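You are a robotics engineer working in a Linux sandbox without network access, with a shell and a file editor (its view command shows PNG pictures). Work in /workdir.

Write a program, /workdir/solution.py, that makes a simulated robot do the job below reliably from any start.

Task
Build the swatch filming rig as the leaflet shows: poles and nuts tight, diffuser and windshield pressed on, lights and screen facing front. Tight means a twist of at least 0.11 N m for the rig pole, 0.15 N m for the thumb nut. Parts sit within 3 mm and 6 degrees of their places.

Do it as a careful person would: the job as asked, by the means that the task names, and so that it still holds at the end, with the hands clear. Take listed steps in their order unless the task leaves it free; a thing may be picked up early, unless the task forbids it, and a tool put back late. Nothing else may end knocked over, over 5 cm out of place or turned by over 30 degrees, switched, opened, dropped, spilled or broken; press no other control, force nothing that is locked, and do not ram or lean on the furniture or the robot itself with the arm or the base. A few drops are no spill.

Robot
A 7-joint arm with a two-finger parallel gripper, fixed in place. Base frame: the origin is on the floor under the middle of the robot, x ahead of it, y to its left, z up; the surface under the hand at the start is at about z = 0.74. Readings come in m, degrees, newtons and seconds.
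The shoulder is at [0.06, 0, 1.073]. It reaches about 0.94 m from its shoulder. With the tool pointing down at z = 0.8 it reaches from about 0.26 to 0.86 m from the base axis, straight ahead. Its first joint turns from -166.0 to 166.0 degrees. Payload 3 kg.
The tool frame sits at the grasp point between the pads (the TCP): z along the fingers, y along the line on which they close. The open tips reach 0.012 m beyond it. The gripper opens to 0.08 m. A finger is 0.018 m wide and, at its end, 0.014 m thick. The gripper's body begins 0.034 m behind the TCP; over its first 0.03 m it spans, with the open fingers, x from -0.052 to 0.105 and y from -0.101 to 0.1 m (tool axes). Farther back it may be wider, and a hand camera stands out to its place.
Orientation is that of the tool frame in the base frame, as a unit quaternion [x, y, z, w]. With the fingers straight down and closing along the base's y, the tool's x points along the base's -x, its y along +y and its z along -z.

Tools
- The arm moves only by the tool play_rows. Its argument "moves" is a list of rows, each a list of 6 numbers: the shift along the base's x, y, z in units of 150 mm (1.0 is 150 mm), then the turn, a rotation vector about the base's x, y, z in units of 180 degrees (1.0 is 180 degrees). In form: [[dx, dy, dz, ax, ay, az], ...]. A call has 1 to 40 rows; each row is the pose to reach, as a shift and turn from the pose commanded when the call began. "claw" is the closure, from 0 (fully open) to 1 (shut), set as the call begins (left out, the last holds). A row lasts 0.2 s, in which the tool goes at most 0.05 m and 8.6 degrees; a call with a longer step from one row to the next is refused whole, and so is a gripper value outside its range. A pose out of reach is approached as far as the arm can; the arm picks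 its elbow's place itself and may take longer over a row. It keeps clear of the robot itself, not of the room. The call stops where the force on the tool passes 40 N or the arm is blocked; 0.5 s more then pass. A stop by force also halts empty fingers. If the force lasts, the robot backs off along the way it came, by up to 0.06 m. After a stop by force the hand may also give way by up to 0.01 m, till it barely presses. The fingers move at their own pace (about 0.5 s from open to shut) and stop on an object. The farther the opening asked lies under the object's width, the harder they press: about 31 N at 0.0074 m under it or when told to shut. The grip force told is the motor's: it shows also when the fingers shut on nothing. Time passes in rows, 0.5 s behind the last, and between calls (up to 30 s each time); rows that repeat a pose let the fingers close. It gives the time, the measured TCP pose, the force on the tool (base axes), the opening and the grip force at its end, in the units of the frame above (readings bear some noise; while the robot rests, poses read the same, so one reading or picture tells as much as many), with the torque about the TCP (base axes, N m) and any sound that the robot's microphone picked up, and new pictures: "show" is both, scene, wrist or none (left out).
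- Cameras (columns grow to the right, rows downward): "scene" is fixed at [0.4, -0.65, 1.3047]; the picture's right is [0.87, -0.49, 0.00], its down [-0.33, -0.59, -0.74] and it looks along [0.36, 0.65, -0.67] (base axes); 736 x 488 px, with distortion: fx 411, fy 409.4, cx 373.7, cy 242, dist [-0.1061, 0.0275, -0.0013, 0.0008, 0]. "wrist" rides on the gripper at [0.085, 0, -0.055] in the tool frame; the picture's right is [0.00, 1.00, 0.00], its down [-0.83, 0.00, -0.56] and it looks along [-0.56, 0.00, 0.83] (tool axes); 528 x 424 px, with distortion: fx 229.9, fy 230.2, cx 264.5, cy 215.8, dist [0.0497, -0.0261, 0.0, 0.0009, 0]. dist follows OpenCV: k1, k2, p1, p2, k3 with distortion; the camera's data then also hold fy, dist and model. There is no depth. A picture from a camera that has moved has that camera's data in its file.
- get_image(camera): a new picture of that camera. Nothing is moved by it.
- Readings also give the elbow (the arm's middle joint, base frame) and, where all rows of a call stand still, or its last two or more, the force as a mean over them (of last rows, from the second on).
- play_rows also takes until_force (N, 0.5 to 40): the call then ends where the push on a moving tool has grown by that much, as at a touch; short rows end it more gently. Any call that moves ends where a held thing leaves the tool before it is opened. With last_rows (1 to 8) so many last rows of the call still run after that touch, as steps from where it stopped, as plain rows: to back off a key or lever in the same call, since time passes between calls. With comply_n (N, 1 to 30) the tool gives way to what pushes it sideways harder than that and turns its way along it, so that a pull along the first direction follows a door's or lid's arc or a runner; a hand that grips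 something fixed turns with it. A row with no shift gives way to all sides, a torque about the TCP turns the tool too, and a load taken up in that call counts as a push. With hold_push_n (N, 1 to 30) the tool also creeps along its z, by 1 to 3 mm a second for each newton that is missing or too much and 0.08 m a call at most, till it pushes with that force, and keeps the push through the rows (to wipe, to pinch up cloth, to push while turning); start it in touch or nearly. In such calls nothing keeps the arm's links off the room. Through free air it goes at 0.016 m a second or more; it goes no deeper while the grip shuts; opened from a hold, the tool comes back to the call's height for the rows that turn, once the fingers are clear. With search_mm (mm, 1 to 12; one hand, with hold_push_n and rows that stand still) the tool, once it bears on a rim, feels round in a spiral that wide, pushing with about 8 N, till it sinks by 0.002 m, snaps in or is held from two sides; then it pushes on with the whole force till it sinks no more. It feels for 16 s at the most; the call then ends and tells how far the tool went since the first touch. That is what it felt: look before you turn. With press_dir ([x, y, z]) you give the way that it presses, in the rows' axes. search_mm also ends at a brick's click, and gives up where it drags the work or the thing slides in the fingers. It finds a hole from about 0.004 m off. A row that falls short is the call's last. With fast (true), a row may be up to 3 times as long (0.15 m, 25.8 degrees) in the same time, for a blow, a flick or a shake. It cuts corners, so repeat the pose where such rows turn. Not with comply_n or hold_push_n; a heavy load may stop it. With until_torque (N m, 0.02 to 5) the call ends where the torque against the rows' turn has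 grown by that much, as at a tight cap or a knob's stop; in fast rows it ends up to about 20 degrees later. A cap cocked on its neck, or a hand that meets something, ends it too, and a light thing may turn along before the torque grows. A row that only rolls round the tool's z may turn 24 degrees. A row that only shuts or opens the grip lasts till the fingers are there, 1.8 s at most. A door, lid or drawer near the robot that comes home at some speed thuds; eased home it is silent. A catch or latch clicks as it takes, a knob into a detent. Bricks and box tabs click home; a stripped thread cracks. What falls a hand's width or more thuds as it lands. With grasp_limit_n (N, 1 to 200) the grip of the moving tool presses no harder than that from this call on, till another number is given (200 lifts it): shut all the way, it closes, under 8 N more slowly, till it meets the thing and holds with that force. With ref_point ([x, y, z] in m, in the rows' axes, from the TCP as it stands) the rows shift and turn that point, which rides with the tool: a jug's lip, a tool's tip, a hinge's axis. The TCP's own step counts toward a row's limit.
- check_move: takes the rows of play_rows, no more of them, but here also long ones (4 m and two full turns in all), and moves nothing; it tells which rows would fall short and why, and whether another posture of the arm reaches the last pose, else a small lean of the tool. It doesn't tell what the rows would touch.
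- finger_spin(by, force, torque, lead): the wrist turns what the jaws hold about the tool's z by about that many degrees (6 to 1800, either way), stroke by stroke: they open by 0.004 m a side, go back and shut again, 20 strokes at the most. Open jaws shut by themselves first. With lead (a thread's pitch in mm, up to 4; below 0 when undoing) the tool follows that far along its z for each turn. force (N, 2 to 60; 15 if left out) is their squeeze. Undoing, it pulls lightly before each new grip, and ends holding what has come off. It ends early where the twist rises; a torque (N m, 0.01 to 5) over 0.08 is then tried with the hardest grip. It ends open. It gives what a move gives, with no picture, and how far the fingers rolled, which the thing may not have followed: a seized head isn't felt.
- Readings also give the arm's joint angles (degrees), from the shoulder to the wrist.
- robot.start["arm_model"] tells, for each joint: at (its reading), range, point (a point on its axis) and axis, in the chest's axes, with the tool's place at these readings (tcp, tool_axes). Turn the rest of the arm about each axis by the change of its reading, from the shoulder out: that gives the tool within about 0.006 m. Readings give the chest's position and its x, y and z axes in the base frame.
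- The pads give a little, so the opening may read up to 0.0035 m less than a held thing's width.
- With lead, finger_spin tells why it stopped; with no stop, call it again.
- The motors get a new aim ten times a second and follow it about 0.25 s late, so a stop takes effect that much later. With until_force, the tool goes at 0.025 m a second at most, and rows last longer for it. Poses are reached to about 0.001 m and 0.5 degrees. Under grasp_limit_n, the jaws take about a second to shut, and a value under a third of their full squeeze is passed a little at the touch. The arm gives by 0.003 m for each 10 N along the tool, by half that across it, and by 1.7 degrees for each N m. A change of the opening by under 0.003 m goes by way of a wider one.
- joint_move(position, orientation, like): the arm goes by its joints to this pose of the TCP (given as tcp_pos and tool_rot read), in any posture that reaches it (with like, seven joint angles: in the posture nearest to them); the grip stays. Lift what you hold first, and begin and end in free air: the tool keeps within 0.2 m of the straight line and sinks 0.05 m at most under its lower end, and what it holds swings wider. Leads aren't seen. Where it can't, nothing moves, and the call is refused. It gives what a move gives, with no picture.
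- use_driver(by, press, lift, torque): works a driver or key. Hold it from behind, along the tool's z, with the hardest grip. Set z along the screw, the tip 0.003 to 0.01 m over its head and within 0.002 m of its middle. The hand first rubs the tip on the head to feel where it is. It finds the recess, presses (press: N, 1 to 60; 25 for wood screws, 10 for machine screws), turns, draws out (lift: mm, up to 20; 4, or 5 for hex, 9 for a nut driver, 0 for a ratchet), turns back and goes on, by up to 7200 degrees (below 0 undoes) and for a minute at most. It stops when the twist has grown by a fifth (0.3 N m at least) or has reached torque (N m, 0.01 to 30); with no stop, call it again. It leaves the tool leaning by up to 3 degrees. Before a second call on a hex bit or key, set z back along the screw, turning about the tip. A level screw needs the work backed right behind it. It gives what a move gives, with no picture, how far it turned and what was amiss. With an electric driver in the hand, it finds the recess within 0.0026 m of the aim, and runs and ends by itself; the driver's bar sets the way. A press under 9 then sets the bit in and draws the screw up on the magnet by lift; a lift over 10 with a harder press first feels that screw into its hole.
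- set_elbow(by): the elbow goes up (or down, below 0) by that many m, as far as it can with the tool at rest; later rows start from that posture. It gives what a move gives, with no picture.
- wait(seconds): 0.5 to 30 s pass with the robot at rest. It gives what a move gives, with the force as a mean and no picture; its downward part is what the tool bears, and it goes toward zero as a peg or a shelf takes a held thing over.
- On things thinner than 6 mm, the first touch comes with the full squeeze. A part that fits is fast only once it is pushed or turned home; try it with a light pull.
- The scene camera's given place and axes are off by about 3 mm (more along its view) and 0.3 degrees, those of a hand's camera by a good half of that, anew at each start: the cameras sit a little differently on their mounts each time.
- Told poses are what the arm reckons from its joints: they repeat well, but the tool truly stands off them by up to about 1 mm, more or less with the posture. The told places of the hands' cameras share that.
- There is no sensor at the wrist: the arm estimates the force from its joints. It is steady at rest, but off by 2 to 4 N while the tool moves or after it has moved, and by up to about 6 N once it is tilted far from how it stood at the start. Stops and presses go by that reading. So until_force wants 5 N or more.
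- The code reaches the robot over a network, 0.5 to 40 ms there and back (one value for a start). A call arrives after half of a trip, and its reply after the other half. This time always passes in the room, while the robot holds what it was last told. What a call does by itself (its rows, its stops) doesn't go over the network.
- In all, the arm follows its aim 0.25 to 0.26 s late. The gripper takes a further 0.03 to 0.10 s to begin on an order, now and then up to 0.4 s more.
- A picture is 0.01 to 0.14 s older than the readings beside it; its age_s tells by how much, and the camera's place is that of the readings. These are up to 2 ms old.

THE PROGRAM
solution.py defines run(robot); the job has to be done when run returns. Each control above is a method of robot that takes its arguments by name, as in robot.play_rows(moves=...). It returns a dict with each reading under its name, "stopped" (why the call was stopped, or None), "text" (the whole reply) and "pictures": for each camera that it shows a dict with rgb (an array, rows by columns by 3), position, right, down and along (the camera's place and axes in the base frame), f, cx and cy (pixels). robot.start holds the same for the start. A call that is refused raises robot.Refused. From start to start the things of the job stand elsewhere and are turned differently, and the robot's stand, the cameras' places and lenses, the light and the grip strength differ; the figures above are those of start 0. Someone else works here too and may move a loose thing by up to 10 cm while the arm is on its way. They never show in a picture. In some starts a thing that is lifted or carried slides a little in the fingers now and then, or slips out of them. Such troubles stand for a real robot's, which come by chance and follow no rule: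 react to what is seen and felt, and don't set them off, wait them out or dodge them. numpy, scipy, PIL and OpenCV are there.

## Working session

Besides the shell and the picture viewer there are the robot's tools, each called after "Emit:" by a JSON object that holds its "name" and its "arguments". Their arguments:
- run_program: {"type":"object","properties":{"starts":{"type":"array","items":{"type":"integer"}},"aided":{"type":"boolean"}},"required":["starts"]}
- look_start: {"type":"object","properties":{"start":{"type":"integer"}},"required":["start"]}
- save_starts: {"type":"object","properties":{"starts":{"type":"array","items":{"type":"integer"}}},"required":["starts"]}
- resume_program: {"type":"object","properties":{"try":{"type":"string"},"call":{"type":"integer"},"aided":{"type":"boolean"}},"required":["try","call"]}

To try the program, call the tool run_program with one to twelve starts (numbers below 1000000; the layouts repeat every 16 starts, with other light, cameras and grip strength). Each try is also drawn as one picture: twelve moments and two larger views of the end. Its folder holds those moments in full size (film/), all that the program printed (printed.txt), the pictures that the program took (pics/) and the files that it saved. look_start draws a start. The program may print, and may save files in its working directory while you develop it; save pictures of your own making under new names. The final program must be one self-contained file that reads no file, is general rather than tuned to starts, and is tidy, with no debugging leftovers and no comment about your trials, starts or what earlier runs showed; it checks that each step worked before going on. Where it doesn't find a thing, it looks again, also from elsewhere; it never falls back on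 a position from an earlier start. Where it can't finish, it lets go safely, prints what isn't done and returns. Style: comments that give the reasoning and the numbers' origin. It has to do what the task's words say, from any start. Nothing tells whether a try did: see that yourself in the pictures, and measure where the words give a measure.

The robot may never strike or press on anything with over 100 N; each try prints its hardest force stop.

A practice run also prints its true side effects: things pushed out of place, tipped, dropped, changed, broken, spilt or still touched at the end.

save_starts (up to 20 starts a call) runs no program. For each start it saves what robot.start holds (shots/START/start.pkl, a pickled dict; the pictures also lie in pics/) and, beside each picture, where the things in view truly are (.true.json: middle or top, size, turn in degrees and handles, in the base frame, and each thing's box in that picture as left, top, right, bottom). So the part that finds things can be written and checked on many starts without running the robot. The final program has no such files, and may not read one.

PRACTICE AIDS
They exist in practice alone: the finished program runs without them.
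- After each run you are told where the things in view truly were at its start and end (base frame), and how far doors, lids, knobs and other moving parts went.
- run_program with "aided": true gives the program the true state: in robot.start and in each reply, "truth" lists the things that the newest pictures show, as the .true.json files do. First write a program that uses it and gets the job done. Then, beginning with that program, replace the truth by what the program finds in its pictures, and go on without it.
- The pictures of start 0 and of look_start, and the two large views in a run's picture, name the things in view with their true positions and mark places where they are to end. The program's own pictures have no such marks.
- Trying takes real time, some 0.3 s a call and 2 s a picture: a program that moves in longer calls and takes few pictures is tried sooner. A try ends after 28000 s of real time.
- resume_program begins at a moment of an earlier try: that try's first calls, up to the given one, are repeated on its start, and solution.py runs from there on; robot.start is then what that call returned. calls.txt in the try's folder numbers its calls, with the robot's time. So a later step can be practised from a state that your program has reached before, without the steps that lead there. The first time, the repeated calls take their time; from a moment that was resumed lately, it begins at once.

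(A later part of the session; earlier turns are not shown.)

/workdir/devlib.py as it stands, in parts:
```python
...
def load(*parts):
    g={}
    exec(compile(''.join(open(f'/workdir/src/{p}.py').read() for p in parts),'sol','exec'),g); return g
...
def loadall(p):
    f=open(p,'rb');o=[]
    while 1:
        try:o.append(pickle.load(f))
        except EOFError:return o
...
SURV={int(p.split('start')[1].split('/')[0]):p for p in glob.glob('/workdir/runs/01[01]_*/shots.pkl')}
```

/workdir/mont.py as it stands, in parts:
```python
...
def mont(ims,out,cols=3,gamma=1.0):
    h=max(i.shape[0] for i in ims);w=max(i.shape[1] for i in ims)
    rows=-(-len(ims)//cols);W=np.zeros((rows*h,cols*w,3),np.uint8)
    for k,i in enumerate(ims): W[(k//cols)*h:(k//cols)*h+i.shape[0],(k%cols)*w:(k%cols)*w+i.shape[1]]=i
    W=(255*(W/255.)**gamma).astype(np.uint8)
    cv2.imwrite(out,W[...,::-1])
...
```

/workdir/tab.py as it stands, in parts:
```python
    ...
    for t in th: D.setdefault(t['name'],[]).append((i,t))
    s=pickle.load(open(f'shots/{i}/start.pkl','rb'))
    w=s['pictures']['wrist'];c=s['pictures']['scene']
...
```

```bash
cd /workdir; cat src/e_plan.py
```

```text
# ----------------------------------------------------------------------------- planning

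SLACK = 6.0         # room between each open finger and the part
BACK_OFF = 25.0     # the last stretch of an approach runs along the fingers
AMPLE = 25.0        # more clearance than this earns nothing
AWKWARD = 3.0       # a pick that costs more than this has little room or is near a joint's end

Grasps = namedtuple("Grasps", "poses width cost")
Transfer = namedtuple("Transfer", "cost grasp width nudge gap posture target")


def opening(width):
    return int(min(FULL_GAP, round(width + 2 * SLACK)))


@functools.cache
def grasps_of(kind):
    """Tool poses in a part's frame: every grip from all round its closing axis, at several depths."""
    pad = np.array([(x, 0, z) for x in spread(-8, 8, 2) for z in spread(-5, 11, 2)])
    found = []
    for grip in kind.grips:
        sides = [side for across in (Z, np.cross(Z, grip.axis)) for side in (across, -across)]
        poses = []
        for tilt, anchor in itertools.product(np.arange(0, 360, 7.5), grip.anchors):
            ahead = turn(grip.axis, tilt)[:3, 2]
            lifts = [0 * Z] + [by * up for up in sides if dot(up, ahead) < -0.55 for by in (3, 6, 8.5, 11)]
            for lift, closing in itertools.product(lifts, (grip.axis, -grip.axis)):
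                poses.append(shift(anchor + lift - 3 * ahead))
                poses[-1][:3, :3] = np.stack([np.cross(closing, ahead), closing, ahead], 1)
        poses = np.array(poses)
        hand = hand_shape(round(grip.width))
        poses = poses[gaps_to(poses, hand.bounds[2:], kind.points).min(1) > 1.9]
        pressed = [kind.distance(carry_each(poses, pad + side * (grip.width / 2 - 1.2) * Y).transpose(0, 2, 1)) < 0
                   for side in (-1, 1)]
        cover = np.min(np.sum(pressed, 2), 0)
        cover = cover / cover.max()
        found += [(pose, grip.width, grip.cost + 3 * (1 - share) ** 2)
                  for pose, share in zip(poses, cover) if share > 0.3]
    return Grasps(*map(np.array, zip(*found)))


def gaps_to(poses, bounds, points):
    """How far the points keep from each of the boxes that ride on each pose (up to a few cm)."""
    gaps = np.full((len(poses), len(bounds)), 2 * AMPLE, np.float32)
    middles, halves = bounds.mean(1).astype(np.float32), (bounds[:, 1] - bounds[:, 0]).astype(np.float32) / 2
    points = points.astype(np.float32)
    for first in range(0, len(poses), 24):
        part = poses[first:first + 24]
        back = inv(part).astype(np.float32)
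        centres, extents = carry_each(part, middles), np.abs(part[:, :3, :3]) @ halves.T + AMPLE + 6
        lows, highs = (centres - extents).min(0).T, (centres + extents).max(0).T
        for k, (middle, half) in enumerate(zip(middles, halves)):
            near = points[((points > lows[k]) & (points < highs[k])).all(1)]
            if len(near):
                excess = np.abs(carry_each(back, near) - middle[:, None]) - half[:, None]
                gaps[first:first + 24, k] = excess.max(1).min(1)
    return gaps


def thinned(points, step):
    return points[np.unique((points // step).astype(int), axis=0, return_index=True)[1]]


class Room:
    """What the arm has to keep clear of: the table, the bodies on it and the walls."""

    def __init__(self, kinematics, bodies, borders, clutter=np.zeros((0, 3))):
        # Any border of the table is taken for a wall, unless the robot stands beyond it.
        self.kinematics, self.borders = kinematics, borders
        self.walls = [(normal, offset) for normal, offset in borders if offset > 0]
        points = np.concatenate([body.points for body in bodies] + [clutter])
        self.points = thinned(points[np.argsort(-points[:, 2])], 5)

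    def box_gaps(self, poses, shape):
        corners = carry_each(poses, shape.corners).reshape(len(poses), 3, -1, 8)
        gaps = gaps_to(poses, shape.bounds, self.points)
        for normal, offset in self.walls:
            gaps = np.minimum(gaps, offset - np.einsum("c,ncbk->nbk", normal, corners).max(2))
        return gaps, corners[:, 2].min(2) - TABLE

    def clearance(self, poses, postures, gap, held=None):
        """The room to spare about hand and arm, after allowing for how well each bit is known."""
        gaps, heights = self.box_gaps(poses, hand_shape(gap))
        # The fingers are near what was measured, so less will do for them, and least under their tips.
        beside = gaps_to(shift(8 * Z) @ poses, hand_shape(gap).bounds[:4], self.points)
        spare = [3 * beside.min(1) - 4, 25 * (np.minimum(gaps, heights)[:, :4].min(1) - 1.2),
                 gaps[:, 4:].min(1) - 6, 2.5 * heights[:, 4:].min(1) - 10]
        centres, radii = self.kinematics.balls(postures)
        high = self.points[self.points[:, 2] > (centres[..., 2] - radii).min() - AMPLE]
        if len(high):
            spare.append((KDTree(high).query(centres, distance_upper_bound=100)[0] - radii).min(1))
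        spare += [(offset - centres @ normal - radii).min(1) for normal, offset in [(-Z, -TABLE), *self.walls]]
        if held is not None:
            spare.append(np.min(self.box_gaps(poses @ held.pose, held.shape), (0, 2)) - 2)
        return np.minimum(np.min(spare, 0), AMPLE)

    def costs(self, poses, gap):
        """How awkward it is to open or shut the fingers at each pose, and the postures for it."""
        costs, postures = np.full(len(poses), np.inf), np.zeros((len(poses), 7))
        tilt = angle(poses[:, :3, 2], -Z)
        lowest = (poses[:, 2, :3] @ hand_shape(gap).corners.T).min(1) + poses[:, 2, 3]
        left = np.flatnonzero((tilt < 76) & (lowest > TABLE + 1.2))
        if len(left):
            postures[left], ease = self.kinematics.inverse(poses[left])
            left, ease = left[ease > 0.2], ease[ease > 0.2]
        spare = np.full(len(left), AMPLE)
        for back, up in ((0, 0), (BACK_OFF, 0), (BACK_OFF, 50)):
            if len(left):
                there = shift(up * Z) @ poses[left] @ shift(-back * Z)
                near, easy = self.kinematics.follow(there, postures[left])
                ease, spare = np.minimum(ease, easy), np.minimum(spare, self.clearance(there, near, gap))
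                keep = (ease > 0.2) & (spare > 0)
                left, ease, spare = left[keep], ease[keep], spare[keep]
        if len(left):
            camera_low = np.maximum(-poses[left, 2, 0], 0)
            costs[left] = (4 * (1 - np.minimum(ease, 1)) ** 2 + 4 * (1 - spare / AMPLE) ** 3 + 6 * np.exp(-spare / 3)
                           + 0.5 * (tilt[left] / 45) ** 2 + camera_low)
        return costs, postures

    def grasp_costs(self, kind, pose, loose, upright=False, span=0):
        """For each grasp of a part at a pose: its cost, and the best tool pose and posture among those alike."""
        grasps = grasps_of(kind)
        poses = pose @ kind.alike[:, None] @ grasps.poses
        costs, postures = np.full(poses.shape[:2], np.inf), np.zeros(poses.shape[:2] + (7,))
        usable = np.abs(poses[..., 2, 1]) < 0.05 if loose else np.ones(poses.shape[:2], bool)
        if upright:
            usable &= (poses[..., 2, 2] < -0.999) & (norm(grasps.poses[:, :2, 3]) < 0.1)
        for width in set(grasps.width):
            chosen = usable & (grasps.width == width)
            costs[chosen], postures[chosen] = self.costs(poses[chosen], opening(max(width, span)))
        best = costs.argmin(0), np.arange(costs.shape[1])
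        return costs[best] + grasps.cost / 2, poses[best], postures[best]

    def free_spots(self, radius, count=3):
        """Roomy places on the table at a handy distance, the best first."""
        spots = np.mgrid[-200:900:20, -900:900:20].reshape(2, -1).T.astype(float)
        distance = norm(spots - self.kinematics.shoulder[:2])
        free, open_above = (KDTree(points[:, :2]).query(spots)[0]
                            for points in (self.points, self.points[self.points[:, 2] > TABLE + 40]))
        inside = np.min([offset - spots @ normal[:2] for normal, offset in self.borders], 0)
        worth = np.minimum(free, radius + 40) + np.minimum(open_above, 190) / 2 - np.abs(distance - 560) / 3
        worth[(inside < radius + 25) | (free < 0.6 * radius + 15) | (free > 200) | (distance < 360)] = -np.inf
        chosen = []
        while len(chosen) < count and np.isfinite(worth.max()):
            chosen.append(spots[worth.argmax()])
            worth[norm(spots - chosen[-1]) < 110] = -np.inf
        return chosen

    def viewpoint(self, target, views, gap, others, elevations=(35, 55)):
        """The tool pose and posture from which a look at some points adds most to the given views."""
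        last, middle = views[-1], target.mean(0)
        eye = carry(inv(last.carrier), last.eye)
        sideways = unit(np.cross(middle - self.kinematics.shoulder, Z))
        poses = np.array([
            shift(middle - distance * (turn(Z, yaw) @ turn(Y, elevation))[:3, 0]) @ turn(sideways, outward)
            @ turn(Z, yaw + askew) @ turn(Y, min(elevation - 45, 0)) @ DOWN @ shift(-eye)
            for distance, elevation, yaw, askew, outward
            in itertools.product((150, 200, 260, 340), elevations, range(0, 360, 20), (-25, 0, 25), (0, 25))])

        def knowledge(eyes):
            # Left and right edges check each other, so a picture tells most about the sideways direction.
            level = unit(np.cross(eyes - middle, Z))
            axes = np.stack([level, np.cross(level, unit(eyes - middle)) / 2.5], 2)
            return axes @ axes.transpose(0, 2, 1) / (100 + norm(eyes - middle))[:, None, None] ** 2

        eyes = carry_each(poses, eye[None])[..., 0]
        known = knowledge(np.array([view.eye for view in views])).sum(0)
        shown = last.sees(carry(last.carrier, carry_each(inv(poses), target).transpose(0, 2, 1)), margin=15).mean(1)
        costs = np.log(np.einsum("nii->n", inv(known + knowledge(eyes))[:, :2, :2])) + 4 * (1 - shown)
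        postures, ease = self.kinematics.inverse(poses)
        costs += 2 * (1 - np.minimum(ease, 1)) ** 2 + np.abs(postures[:, 4]) / 200
        best = np.inf, None
        for k in np.argsort(costs):
            if costs[k] < best[0] and ease[k] > 0.2 and self.clearance(poses[[k]], postures[[k]], gap)[0] >= AMPLE:
                hidden = np.any([other.blocks(eyes[k], target + 5 * unit(eyes[k] - target), 0) for other in others], 0)
                best = min(best, (costs[k] + 4 * hidden.mean(), k))
        return None if best[1] is None else (poses[best[1]], postures[best[1]])

    def route(self, start, start_posture, end, end_posture, gap, held=None):
        """The lowest clear way between two poses, as (pose, posture) stops for moves by the joints."""
        def raised(pose, posture, level):
            inward = unit((self.kinematics.shoulder - pose[:3, 3]) * (X + Y))
            poses = np.array([shift((level - pose[2, 3]) * Z + by * inward) @ pose for by in (0, 30, 60, 100, -50)])
            postures, ease = self.kinematics.follow(poses, posture)
            return [(p, q) for p, q, e in zip(poses, postures, ease) if e > 0.15 and level > pose[2, 3] + 10][:1]

        best = -np.inf, None
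        for level in np.arange(min(start[2, 3], end[2, 3]), TABLE + 560, 40):
            stops = [(start, start_posture), *raised(start, start_posture, level),
                     *raised(end, end_posture, level), (end, end_posture)]
            path = np.concatenate([np.linspace(a, b, 2 + int(np.abs((b - a) / [1, 1, 2, 1, 3, 3, 6]).max() / 1.2))
                                   for (_, a), (_, b) in zip(stops, stops[1:])])
            poses = self.kinematics.forward(path)[0]
            spare = self.clearance(poses, path, gap, held)
            # Near its ends a way can't have more room than the ends have.
            wanted = np.min([np.full(len(path), AMPLE - 5)] + [
                spare[k] - 3 + 0.15 * norm(poses[:, :3, 3] - poses[k, :3, 3]) for k in (0, -1)], 0)
            margin = (spare - wanted).min()
            if margin >= 0:
                return stops[1:]
            if margin > best[0] and spare.min() > min(spare[0], spare[-1], 3) - 3:
                best = margin, stops[1:]
        return best[1]


def plan_transfer(room, later_room, part, goal, upright, aside=False):
    """The next pick on the cheapest way to a goal.

    That way leads over the table if one grasp won't do for both ends, or if the part is only to
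    be put aside until later_room has come about.
    """
    kind, regrasp = part.shape, 3.0
    grasps = grasps_of(kind)
    place = later_room.grasp_costs(kind, goal, False, upright)[0]
    picks = [(np.eye(4), 0, *room.grasp_costs(kind, part.pose, True))]
    if picks[0][2].min() > AWKWARD:
        picks += [(by, span, *room.grasp_costs(kind, part.pose @ by, True, span=span)) for by, span in kind.rough]

    def transfers(onward, target):
        for nudge, span, costs, poses, postures in picks[:1 if target is None else None]:
            k = (costs + onward).argmin()
            yield Transfer((costs + onward)[k] + bool(span), inv(part.pose @ nudge) @ poses[k], grasps.width[k],
                           nudge, opening(max(grasps.width[k], span)), postures[k], target)

    best, stages = next(transfers(place + (np.inf if aside else 0), None)), []
    choices = [[part.pose @ nudge for nudge, *_ in picks[1:] if not aside]] + [
        [shift(*spot, 0) @ turn(Z, yaw) @ kind.resting(up)
         for yaw in range(0, 360 // (len(kind.alike) if up[2] else 1), 30)]
        for spot, up in itertools.product(room.free_spots(kind.radius), kind.steady)]
    for poses in choices:
        if best.cost <= min(pick[2].min() for pick in picks) + place.min() + regrasp + 1.5:
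            break
        for pose in poses:
            if room.box_gaps(pose[None], kind)[0].min() > 12:
                down = room.grasp_costs(kind, pose, True)[0]
                again = down if later_room is room else later_room.grasp_costs(kind, pose, True)[0]
                stages.append((pose, down, again, (again + place).min() + regrasp))
        for pose, down, again, onward in stages:
            onward = min(onward, *[(again + other[1]).min() + regrasp + other[3] for other in stages])
            best = min(best, *transfers(down + onward, pose), key=lambda option: option.cost)
    return best
```

```bash
cd /workdir; cat src/g_build.py; cat src/dev1.py; cat mk1.sh lg.sh ed.py sh.py
```

```text
# ----------------------------------------------------------------------------- the work

PECKS = [(0, 0)] + [(0.9, by) for by in (0, 180, 60, 240, 120, 300)] + [
    (1.8, by + back) for by in (0, 30, 150, 60, 120, 90) for back in (0, 180)]


class Builder:
    def __init__(self, robot):
        self.robot, self.arm, self.kinematics = robot, Arm(robot), Kinematics(robot.start)
        self.mount = Mount(robot.start["pictures"]["wrist"], self.arm.pose)
        self.rig, self.loose, self.fixtures, self.rig_views = {}, [], [], []
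        self.borders, self.clutter = [], np.zeros((0, 3))
        self.held, self.width = None, 0

    def bodies(self, *without):
        return [body for body in [*self.rig.values(), *self.loose, *self.fixtures] if body not in without]

    def room(self, *without):
        return Room(self.kinematics, self.bodies(*without), self.borders, self.clutter)

    def look(self):
        picture = self.robot.get_image(camera="wrist")["pictures"]["wrist"]
        riders = [Body(hand_in_view(round(self.arm.gap)), np.eye(4))] + [self.held] * bool(self.held)
        return View(picture, self.mount, self.arm.pose, [Body(b.shape, self.arm.pose @ b.pose) for b in riders])

    def check(self, arrived):
        if self.held and self.arm.gap < max(self.width - 6, 1.2):
            kind, self.held = self.held.shape, None
            raise Trouble(f"the {kind.name} slipped out of the fingers")
        if not arrived:
            raise Trouble(f"the arm fell short ({self.arm.reply['stopped']})")

    def travel(self, pose, posture):
        arm = self.arm
        posture = self.kinematics.follow(pose, posture)[0][0]
        stops = self.room().route(arm.pose, arm.joints, pose, posture, round(arm.gap), self.held)
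        if stops is None:
            raise Trouble("there is no clear way for the arm")
        for stop in stops:
            self.check(arm.swing(*stop))

    def move(self, pose, step=30.0, **options):
        self.check(self.arm.move(pose, step, **options))

    def look_again(self, body, views, **options):
        """One more picture of a body, from another side."""
        target = thinned(body.points, body.shape.radius / 2)
        stop = self.room().viewpoint(target, views, round(self.arm.gap), self.bodies(body), **options)
        if stop:
            self.travel(*stop)
        return self.look()

    def pick(self, part, plan):
        arm = self.arm

        def tool(back=0.0, up=0.0):
            return shift(up * Z) @ part.pose @ plan.nudge @ plan.grasp @ shift(-back * Z)

        def measure(view):
            self.confirm(part, view)
            views.append(view)
            fit([part], views, (3, 3, 0.4, 0, 0, 3 * (len(part.shape.alike) < ROUND)), self.bodies())

        views, foreseen = [], self.look()
        foreseen.carrier, foreseen.covers = tool(BACK_OFF), [Body(hand_in_view(round(arm.gap)), tool(BACK_OFF))]
        measure(self.look_again(part, [foreseen]))
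        arm.stay(gap=plan.gap)
        self.travel(tool(BACK_OFF, 50), plan.posture)
        measure(self.look())
        self.move(tool(BACK_OFF), 17)
        measure(self.look())
        arm.move(tool(), 4, until_force=8)
        measure(self.look())
        arm.move(tool())
        for _ in range(3):
            if arm.stay(2, gap=0, grasp_limit_n=60):
                break
        if not max(plan.width - 4.5, 1.2) < arm.gap < plan.gap - 2 * SLACK + 2 + 6 * (plan.gap == FULL_GAP):
            self.let_go(plan.gap)
            raise Trouble(f"the fingers shut to {arm.gap:.1f} mm on the {part.shape.name}")
        # The pads centre and align the part; it keeps only its errors within their plane.
        error = inv(arm.pose) @ tool()
        self.held = Body(part.shape, shift(error[:3, 3] * (X + Z)) @ turn(rotvec(error) * Y) @ inv(plan.grasp))
        self.width, self.bias = max(plan.width, arm.gap), np.zeros(6)
        self.loose.remove(part)
        self.bias = self.seen_in_hand(self.look())
        self.move(shift(35 * Z) @ arm.aim, 9)

    def seen_in_hand(self, view):
        """By how much the held part seems to be off its place in the hand, in the tool's axes."""
        hand, part = view.covers
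        view.covers = [hand]
        moved = fit([Body(part.shape, hand.pose @ self.held.pose)], [view], (2, 0.3, 2, 0.2, 2, 0.2), self.bodies(),
                    hand.pose[:3, :3], hand.pose[:3, 3])[0]
        view.covers = [hand, part]
        return moved - self.bias

    def let_go(self, gap):
        arm, self.held = self.arm, None
        arm.stay(gap=gap)
        arm.move(arm.aim @ shift(-BACK_OFF * Z), 13)
        views = [self.look()]
        arm.move_by(50 * Z)
        return views + [self.look()]

    def aim_at(self, goal):
        """Of the turns in which the held part fits its goal, the handiest, with the arm's posture."""
        goals = goal @ self.held.shape.alike
        costs, postures = self.room().costs(goals @ inv(self.held.pose), opening(self.width))
        if np.isinf(costs.min()):
            raise Trouble(f"the {self.held.shape.name} can't be placed as it is held")
        return goals[costs.argmin()], postures[costs.argmin()]

    def measure_rig(self):
        """Brings the whole rig into line with the pictures taken since it was last touched."""
        bodies, foot = list(self.rig.values()), self.rig["foot"]
        level = shift(*foot.pose[:2, 3], TABLE) @ turn(Z, bearing(foot.pose[:3, 0])) @ inv(foot.pose)
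        for body in bodies:
            body.pose = level @ body.pose
        fit(bodies, self.rig_views, (3, 3, 0.4, 0, 0, 2), self.bodies())

    def insert(self, step):
        arm, foot = self.arm, self.rig["foot"]
        goal, posture = self.aim_at(foot.pose @ step.seat)
        seat = inv(foot.pose) @ goal
        out = goal[:3, 2] if step.kind is DIFFUSER else Z

        def tool(height):
            return shift(height * out) @ goal @ inv(self.held.pose)

        def height():
            return dot((arm.pose @ self.held.pose - goal)[:3, 3], out)

        self.travel(tool(step.entry + 45), posture)
        views = [self.look()]
        self.move(tool(step.entry + 10))
        views.append(self.look())
        self.seen_in_hand(views[0]), self.seen_in_hand(views[1])
        self.rig_views += views
        self.measure_rig()
        guides = [self.rig[name] for name in step.guides]
        fit(guides, self.rig_views, (0.5, 0.5, 0.1, 0, 0, 0.5), self.bodies(), widths=(1.5, 1.2, 1))
        goal = guides[0].pose @ inv(guides[0].seat) @ seat
        # A part that lands on the rim is tried again a little to the side; sliding it would drag the rig.
        across = np.cross(out, arm.pose[:3, 1])
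        for count, (radius, direction) in enumerate(PECKS):
            aside = shift(radius * turn(out, direction)[:3, :3] @ across)
            self.move(aside @ tool(step.entry + 2.5), 4)
            arm.move(aside @ tool(-6), 1.2, until_force=6)
            self.check(True)
            self.note("down", goal)
            if height() < step.entry - 1.3:
                break
        else:
            raise Trouble(f"the {step.name} stopped {height():.1f} mm short of its seat")
        if step.torque:
            self.screw(step, goal)
        elif step.kind is not DIFFUSER:
            arm.move_by(-(height() + 6) * out, 1.2, until_force=10)
            self.note("home", goal)
        self.rig_views = self.let_go(opening(self.width))
        self.note("left", goal)
        part = self.rig[step.name] = Body(step.kind, goal)
        part.seat = seat
        self.rig_views.append(self.look_again(part, self.rig_views))
        self.measure_rig()
        fit([Body(step.kind, part.pose)], self.rig_views, (2, 2, 2, 2, 2, 2), self.bodies(part))

    def screw(self, step, goal):
        arm = self.arm
        for by in (100, 100, 40) * (step.name == "left pole") + (1500,) * 6:
            arm.take(self.robot.finger_spin(by=by, force=20, torque=step.torque, lead=1.0))
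            arm.aim = arm.pose
            self.note("spin", goal)
            if arm.reply["stopped"]:
                break

    def set_down(self, target):
        arm, kind = self.arm, self.held.shape
        target, posture = self.aim_at(target)
        tool = target @ inv(self.held.pose)
        self.travel(shift(45 * Z) @ tool, posture)
        self.seen_in_hand(self.look())
        self.move(shift(8 * Z) @ tool, 15)
        arm.move_by(-8.5 * Z, 1, until_force=5)
        self.note("set", target)
        self.loose.append(Body(kind, target))
        self.let_go(opening(self.width))

    def do(self, step):
        while step.name not in self.rig:
            goal = self.rig["foot"].pose @ step.seat
            parts = [part for part in self.loose if part.shape is step.kind]
            plans = [plan_transfer(room, room, part, goal, bool(step.torque))
                     for part in parts for room in [self.room(part)]]
            part, plan = min(zip(parts, plans), key=lambda option: option[1].cost)
            if np.isinf(plan.cost):
                raise Trouble(f"the hand can't get at the {step.name} or its place")
            self.pick(part, plan)
            self.insert(step) if plan.target is None else self.set_down(plan.target)

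import pickle,time,traceback,os
np.set_printoptions(precision=2,suppress=True,linewidth=200)
KINDS={k.name:k for k in list(globals().values()) if isinstance(k,Kind)}
SHAPES={n:k for n,k in list(globals().items()) if isinstance(k,Shape) and n.isupper()}
NAME={id(k):n for n,k in SHAPES.items()}
def brief(r):
    skip=('joint angles','elbow','chest','joints allow','tool_rot','moment','grip_force')
    return ' | '.join(l[:110] for l in r['text'].split('\n') if not l.startswith(skip)).replace('wrist_force','F').replace('finger_gap','gap').replace('tcp_pos','p').replace('the force on the tool changed by as much as was asked; the commanded pose now lies on the','FORCE')
class Spy:
    def __init__(s,robot): s.r=robot; s.start=robot.start; s.Refused=robot.Refused; s.n=0; s.truth=robot.start.get('truth') or []; s.pic=None
    def __getattr__(s,n):
        def call(**k):
            s.n+=1; r=getattr(s.r,n)(**k)
            if n=='get_image': s.truth=r.get('truth') or []; s.pic=r['pictures'][k['camera']]
            elif r['stopped'] or 'heard' in r['text'] or 'reach' in r['text']: print('   !',s.n,n,brief(r))
            return r
        return call
def true_body(t):
    k=KINDS[t['name']]; return Body(k,shift(1000*np.array(t['centre']))@turn(Z,t['yaw'])@shift(-k.middle))
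_fit=fit
def fit(bodies,views,*a,**k):
    m,s=_fit(bodies,views,*a,**k); print('   fit',[NAME[id(b.shape)] for b in bodies][:2],len(views),m,'sd',np.sqrt(np.diag(inv(s)))); return m,s
class Dev(Builder):
    foot=property(lambda s:s.rig.get("foot"))
    def look(s):
        v=super().look(); c=dict(s.robot.pic); c.update(n=s.robot.n,tool=s.arm.pose,gap=s.arm.gap,truth=s.robot.truth,mount=s.mount.told@s.mount.error,held=s.held and (NAME[id(s.held.shape)],s.held.pose),bodies=[(NAME[id(b.shape)],b.pose) for b in s.bodies()] if s.foot else [])
        pickle.dump(c,open('shots.pkl','ab'))
        if s.held:
            b=Body(s.held.shape,s.arm.pose@s.held.pose); t=s.near(b)
            if t: print('   look',s.robot.n,'held true-est (tool axes)',(1000*np.array(t['centre'])-b.middle)@s.arm.pose[:3,:3],'tilt',t['tilt'],'est %.0f'%angle(b.pose[:3,2],Z),'gap',s.arm.gap)
        return v
    def near(s,b):
        T=[t for t in s.robot.truth if t['name']==b.shape.name]
        return min(T,key=lambda t:norm(1000*np.array(t['centre'])-b.middle)) if T else None
    def note(s,tag,goal):
        if s.held: s.kind=s.held.shape; print('  ',tag,s.robot.n,'part-goal',*difference(goal,s.arm.pose@s.held.pose),brief(s.arm.reply))
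        if tag in('home','down','set'): s.look()
        if tag=='spin': print('   ',s.arm.joints,s.arm.reply['grip_force'])
        if tag!='spin':
            b=Body(s.kind,goal); t=s.near(b); f=s.near(s.foot)
            if t: print('  ',tag,'true-goal',1000*np.array(t['centre'])-b.middle,t['yaw'],t['tilt'],f and ('foot',1000*np.array(f['centre'])-s.foot.middle,f['yaw'],f['tilt']))
    def confirm(s,part,view):
        t=s.near(part)
        if t and 5<norm(1000*np.array(t['centre'])-part.middle)<120: part.pose=true_body(t).pose; raise Trouble('moved')
    def pick(s,part,plan):
        T=part.pose@plan.grasp; print(' pick',part.shape.name,s.robot.n,'cost %.1f tilt %.0f w %.0f'%(plan.cost,angle(T[:3,2],-Z),plan.width),plan.grasp[:3,3],plan.posture.round(),plan.target is not None and plan.target[:3,3],time.ctime()[11:19])
        super().pick(part,plan)
    def travel(s,pose,posture):
        n=s.robot.n; super().travel(pose,posture); print('   travel',s.robot.n-n,'legs',pose[:3,3],s.arm.joints)
    def save(s):
        pickle.dump(dict(n=s.robot.n,told=s.mount.told,error=s.mount.error,rig={n:(NAME[id(b.shape)],b.pose,b.seat) for n,b in s.rig.items()},loose=[(NAME[id(b.shape)],b.pose) for b in s.loose],fix=[(NAME[id(b.shape)],b.pose) for b in s.fixtures],borders=s.borders,clutter=s.clutter,aim=s.arm.aim,kin=s.kinematics.__dict__),open('state%d.pkl'%s.robot.n,'wb'))
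    def restore(s,p):
        d=pickle.load(open(p,'rb')); s.robot.n=d['n']; s.mount.told,s.mount.error=d['told'],d['error']; s.arm.aim=d['aim']; s.kinematics.__dict__=d['kin']
        for n,(k,p,q) in d['rig'].items(): s.rig[n]=Body(SHAPES[k],p); s.rig[n].seat=q
        s.loose=[Body(SHAPES[n],p) for n,p in d['loose']]; s.fixtures=[Body(SHAPES[n],p) for n,p in d['fix']]; s.borders,s.clutter=d['borders'],d['clutter']
    def fake_survey(s):
        W=pickle.load(open('/workdir/worlds2.pkl','rb')); T=[t for t in s.robot.truth if t['name'] in KINDS]
        i=min(W,key=lambda i:sum(min([norm(Body(SHAPES[n],p).middle-1000*np.array(t['centre'])) for n,p in W[i][0] if SHAPES[n] is KINDS[t['name']]]) for t in T)); print('layout',i)
        B=[Body(SHAPES[n],p) for n,p in W[i][0]]; s.borders=W[i][1]
        s.rig['foot']=[b for b in B if b.shape is FOOT][0]; s.foot.seat=np.eye(4); s.loose=[b for b in B if isinstance(b.shape,Kind) and b is not s.foot]; s.fixtures=[b for b in B if not isinstance(b.shape,Kind)]
        V=[]; f=s.foot.middle; b=bearing(f)
        for z,ys in((1060,(180,90,0,-90)),(900,(-90,0,90,180))):
            for y in ys:
                T=shift(*(f[:2]*min(1,640/norm(f[:2]))),z)@turn(Z,b+y)@DOWN; q,e=s.kinematics.inverse(T)
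                if e[0]>0.05: Builder.travel(s,T,q[0]); V.append(s.look())
        calibrate([s.foot],V); s.rig_views=V[-4:]; print('mount',s.mount.error[:3,3],rotvec(s.mount.error),s.foot.pose[:3,3])
def run(robot):
    robot=Spy(robot)
    if RESUME: robot.start={**pickle.load(open('/workdir/shots/0/start.pkl','rb')),**{k:v for k,v in robot.start.items() if k!='pictures'}}
    b=Dev(robot)
    try:
        b.restore(RESUME) if RESUME else b.fake_survey()
        for step in STEPS:
            if step.name in b.rig or step.name in SKIP: continue
            b.save(); print('STEP',step.name,robot.n,b.arm.reply['t'],time.ctime()[11:19],flush=True)
            for k in range(3):
                try: b.do(step); break
                except Trouble as t:
                    print('TROUBLE',t)
                    if str(t)!='moved': raise
    except Exception: print(traceback.format_exc())
    print(' '*2500)
RESUME=None; SKIP=()
cat src/a_geom.py src/b_parts.py src/c_view.py src/d_arm.py src/e_plan.py src/g_build.py src/dev1.py - > solution.py
# usage: lg.sh run_start from to [grep]
sed -n "/$2/,/$3/p" runs/$(echo $1 | sed 's/_/_start/')/printed.txt | grep -v '^  File\|^    [a-z~^ ]\|^ *$' | grep -E "${4:-.}" | sed 's/  */ /g; s/ sd .*//; s/t: [0-9.]* | p: [^|]*| //; s/F: [^|]*| mean force/mF/; s/stopped in row/row/; s/FORCE ro/FORCE/; s/array//; s/\(gap [0-9]*\..\)[0-9]*/\1/' | cut -c1-${5:-170}
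def sub(p,*pairs):
    p='/workdir/src/'+p+'.py'; s=open(p).read()
    for a,b in zip(pairs[::2],pairs[1::2]):
        if isinstance(a,tuple):
            i=s.index(a[0]); j=s.index(a[1],i) if a[1] else len(s); s=s[:i]+b+s[j:]
        else:
            assert s.count(a)==1,(p,a,s.count(a)); s=s.replace(a,b)
    open(p,'w').write(s)
import sys,glob
from devlib import *; from mont import mont,up
ims=[]
for a in sys.argv[2:]:
    r,ns=a.split(':'); S={c['n']:c for c in loadall(glob.glob(f'runs/{r.replace("_","_start")}/shots.pkl')[0])}
    for n in ns.split(','):
        c=S[min(S,key=lambda k:abs(k-int(n)))]; im=np.ascontiguousarray(c['rgb']); cv2.putText(im,f"{r}:{c['n']}",(4,16),0,0.5,(0,255,0)); ims.append(im)
mont(ims,'pics/a.png',int(sys.argv[1]),0.7)
```

```bash
cd /workdir; cat devlib.py mont.py; ls shots shots/0 shots/0/pics; tail -30 runs/015_start2/printed.txt | cut -c1-200; cat t5.py | head -80
```

```text
import pickle,sys
def load(*parts):
    g={}
    exec(compile(''.join(open(f'/workdir/src/{p}.py').read() for p in parts),'sol','exec'),g); return g
import numpy as np,cv2
def overlay(view,bodies,centre,half,size=520,gamma=0.5,dots=True):
    c=view.project(np.array(centre,float)[None])[0]; h=half*view.focal[0]/np.linalg.norm(view.eye-centre); s=size/(2*h)
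    M=np.array([[s,0,size/2-s*c[0]],[0,s,size/2-s*c[1]]])
    im=cv2.warpAffine((np.clip(view.rgb*0.85,0,1)**gamma*255).astype(np.uint8),M,(size,size),flags=cv2.INTER_CUBIC)
    for b in bodies:
        Ti=np.linalg.inv(b.pose); p,a,_,o=b.shape.outline(Ti[:3,:3]@view.eye+Ti[:3,3]); p=p@b.pose[:3,:3].T+b.pose[:3,3]
        ok=view.sees(p).all(1)
        for st,oo,k in zip(view.project(p),o,ok):
            for u in st:
                if k: cv2.circle(im,tuple(int(round(x*16)) for x in M@[u[0],u[1],1]),14,(255,0,0) if oo else (0,255,0),-1,cv2.LINE_AA,4)
    return im
def loadall(p):
    f=open(p,'rb');o=[]
    while 1:
        try:o.append(pickle.load(f))
        except EOFError:return o
import glob
SURV={int(p.split('start')[1].split('/')[0]):p for p in glob.glob('/workdir/runs/01[01]_*/shots.pkl')}
import pickle,numpy as np,cv2,sys
def mont(ims,out,cols=3,gamma=1.0):
    h=max(i.shape[0] for i in ims);w=max(i.shape[1] for i in ims)
    rows=-(-len(ims)//cols);W=np.zeros((rows*h,cols*w,3),np.uint8)
    for k,i in enumerate(ims): W[(k//cols)*h:(k//cols)*h+i.shape[0],(k%cols)*w:(k%cols)*w+i.shape[1]]=i
    W=(255*(W/255.)**gamma).astype(np.uint8)
    cv2.imwrite(out,W[...,::-1])
def up(i,f): return cv2.resize(np.ascontiguousarray(i),None,fx=f,fy=f,interpolation=cv2.INTER_CUBIC if f>1 else cv2.INTER_AREA)
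from scipy.spatial.transform import Rotation as Rot
def proj(c,P):
    R=np.array([c['right'],c['down'],c['along']]);q=(P-c['position'])@R.T
    x=q[...,0]/q[...,2];y=q[...,1]/q[...,2];k1,k2,p1,p2,k3=c['dist'];r=x*x+y*y;g=1+r*(k1+r*(k2+r*k3))
    return np.stack([(x*g+2*p1*x*y+p2*(r+2*x*x))*c['f']+c['cx'],(y*g+p1*(r+2*y*y)+2*p2*x*y)*c['fy']+c['cy']],-1)
def ortho(c,o,ex,ey,xr,yr,s=5,grid=10):
    X,Y=np.meshgrid(np.arange(xr[0],xr[1],1/s),np.arange(yr[0],yr[1],1/s))
    P=np.array(o)+X[...,None]*np.array(ex)/1000+Y[...,None]*np.array(ey)/1000
    im=cv2.remap(c['rgb'],proj(c,P).astype(np.float32),None,cv2.INTER_CUBIC)
    for x in range(int(np.ceil(xr[0]/grid))*grid,xr[1],grid):
        for y in range(int(np.ceil(yr[0]/grid))*grid,yr[1],grid):
            cv2.drawMarker(im,(int((x-xr[0])*s),int((y-yr[0])*s)),(0,255,0),0,5)
        cv2.putText(im,str(x),(int((x-xr[0])*s)-8,12),0,0.35,(0,255,255))
    for y in range(int(np.ceil(yr[0]/grid))*grid,yr[1],grid): cv2.putText(im,str(y),(0,int((y-yr[0])*s)+4),0,0.35,(0,255,255))
    return im
shots:
0
1
10
11
12
13
14
15
2
3
4
5
6
7
8
9

shots/0:
pics
start.pkl

shots/0/pics:
000_scene.json
000_scene.png
000_scene.true.json
000_wrist.json
000_wrist.png
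000_wrist.true.json
  File "solution.py", line 1247, in do
    self.insert(step) if plan.target is None else self.set_down(plan.target)
    ~~~~~~~~~~~^^^^^^
  File "solution.py", line 1181, in insert
    self.travel(tool(step.entry + 45), posture)
    ~~~~~~~~~~~^^^^^^^^^^^^^^^^^^^^^^^^^^^^^^^^
  File "solution.py", line 1297, in travel
    n=s.robot.n; super().travel(pose,posture); print('   travel',s.robot.n-n,'legs',pose[:3,3],s.arm.joints)
                 ~~~~~~~~~~~~~~^^^^^^^^^^^^^^
  File "solution.py", line 1087, in travel
    self.check(arm.swing(*stop))
               ~~~~~~~~~^^^^^^^
  File "solution.py", line 790, in swing
    self.take(self.robot.joint_move(
              ~~~~~~~~~~~~~~~~~~~~~^
        position=(pose[:3, 3] / 1000).tolist(), like=posture.tolist(),
        ^^^^^^^^^^^^^^^^^^^^^^^^^^^^^^^^^^^^^^^^^^^^^^^^^^^^^^^^^^^^^^
        orientation=Rotation.from_matrix(pose[:3, :3]).as_quat().tolist()))
        ^^^^^^^^^^^^^^^^^^^^^^^^^^^^^^^^^^^^^^^^^^^^^^^^^^^^^^^^^^^^^^^^^^
  File "solution.py", line 1261, in call
    s.n+=1; r=getattr(s.r,n)(**k)
              ~~~~~~~~~~~~~~^^^^^
    return self._answer()
           ~~~~~~~~~~~~^^
Refused: it found no way there; nothing moved

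                                                                                                                                                                                                        
from t6 import *
P=[shift(r,0,z)@turn(Y,-t)@DOWN for r,z in((330,830),(400,790),(450,900),(580,790),(620,900),(800,900)) for t in(0,30,60,90)]
t=time.time(); q,e=K.inverse(P*50); print(time.time()-t)
for a,b,c in list(zip(P,q,e)): print(a[:3,3],angle(a[:3,2],-Z).round(),b.round(),c.round(2),K.forward(b[None])[1][0,3].round())
ok=e>0; print(np.abs(K.forward(q[ok])[0]-np.array(P*50)[ok]).max())
```

View /workdir/start0/pics/000_scene.png

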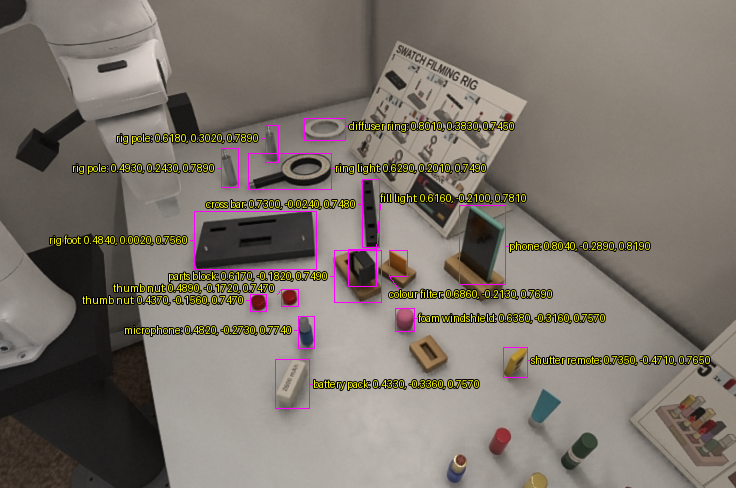

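```bash
cd /workdir; python3 - <<'E'
from devlib import *; from mont import mont,up
ims=[]
for i in range(16):
    s=pickle.load(open(f'shots/{i}/start.pkl','rb')); c=s['pictures']['scene']; im=cv2.resize(c['rgb'],(500,340),interpolation=cv2.INTER_AREA); cv2.putText(im,str(i),(4,16),0,0.5,(0,255,0)); ims.append(im)
    w=s['pictures']['wrist']
    print(i,np.round(s['tcp_pos'],2),np.round(c['position'],2),np.round(c['along'],2),c['rgb'].shape,round(c['f']),w['rgb'].shape,round(w['f']))
mont(ims,'pics/a.png',4,0.8)
for k in sorted(SURV):
    S=loadall(SURV[k]); print(k,len(S),[c['tag'] for c in S][:60] if k==16 else '')
E
```

```text
0 [ 0.37 -0.22  1.07] [ 0.4  -0.65  1.3 ] [ 0.36  0.65 -0.67] (488, 736, 3) 411 (424, 528, 3) 230
1 [0.48 0.09 1.  ] [ 0.22 -0.5   1.3 ] [ 0.33  0.64 -0.69] (488, 736, 3) 330 (424, 528, 3) 230
2 [0.35 0.4  1.03] [ 0.22 -0.5   1.46] [ 0.16  0.81 -0.57] (488, 736, 3) 364 (424, 528, 3) 230
3 [ 0.35 -0.29  1.07] [ 0.05 -0.5   1.3 ] [ 0.61  0.25 -0.75] (488, 736, 3) 322 (424, 528, 3) 230
4 [0.45 0.   1.08] [ 0.4  -0.65  1.47] [ 0.2   0.78 -0.59] (488, 736, 3) 380 (424, 528, 3) 230
5 [ 0.46 -0.    1.04] [0.05 0.5  1.47] [ 0.36 -0.41 -0.83] (488, 736, 3) 298 (424, 528, 3) 230
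6 [ 0.4  -0.32  1.02] [ 0.05 -0.65  1.3 ] [ 0.83  0.3  -0.48] (488, 736, 3) 381 (424, 528, 3) 230
7 [0.49 0.26 0.99] [0.4  0.65 1.46] [-0.23 -0.4  -0.89] (488, 736, 3) 346 (424, 528, 3) 230
8 [ 0.54 -0.02  1.02] [ 0.05 -0.5   1.46] [ 0.42  0.57 -0.71] (488, 736, 3) 403 (424, 528, 3) 230
9 [ 0.43 -0.09  1.03] [ 0.05 -0.5   1.3 ] [ 0.19  0.68 -0.71] (488, 736, 3) 375 (424, 528, 3) 230
10 [0.38 0.04 1.09] [ 0.05 -0.65  1.46] [ 0.46  0.59 -0.66] (488, 736, 3) 432 (424, 528, 3) 230
11 [0.39 0.12 1.05] [ 0.4  -0.65  1.46] [ 0.17  0.56 -0.81] (488, 736, 3) 343 (424, 528, 3) 230
12 [0.51 0.02 1.03] [0.22 0.65 1.31] [ 0.31 -0.33 -0.89] (488, 736, 3) 284 (424, 528, 3) 230
13 [ 0.19 -0.38  1.03] [ 0.4  -0.65  1.3 ] [ 0.03  0.47 -0.88] (488, 736, 3) 331 (424, 528, 3) 230
14 [ 0.3  -0.36  1.03] [ 0.4 -0.5  1.3] [ 0.14  0.12 -0.98] (488, 736, 3) 284 (424, 528, 3) 230
15 [0.31 0.41 1.  ] [ 0.4  -0.5   1.46] [ 0.46  0.67 -0.58] (488, 736, 3) 415 (424, 528, 3) 230
16 29 ['scene', 'start', 'around', 'around', 'around', 'high', 'high', 'high', 'high', 'low', 'low', 'low', 'low', 'mid', 'visit battery pack', 'visit shutter remote', 'visit microphone', 'visit foam windshield', 'visit phone', 'visit thumb nut', 'visit thumb nut', 'visit fill light', 'visit colour filter', 'visit cross bar', 'visit rig foot', 'visit ring light', 'visit diffuser ring', 'visit rig pole', 'visit rig pole']
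17 29 
18 29 
19 28 
20 29 
21 29 
22 28 
23 29 
24 29 
25 29 
26 29 
28 29 
29 28 
30 29 
```

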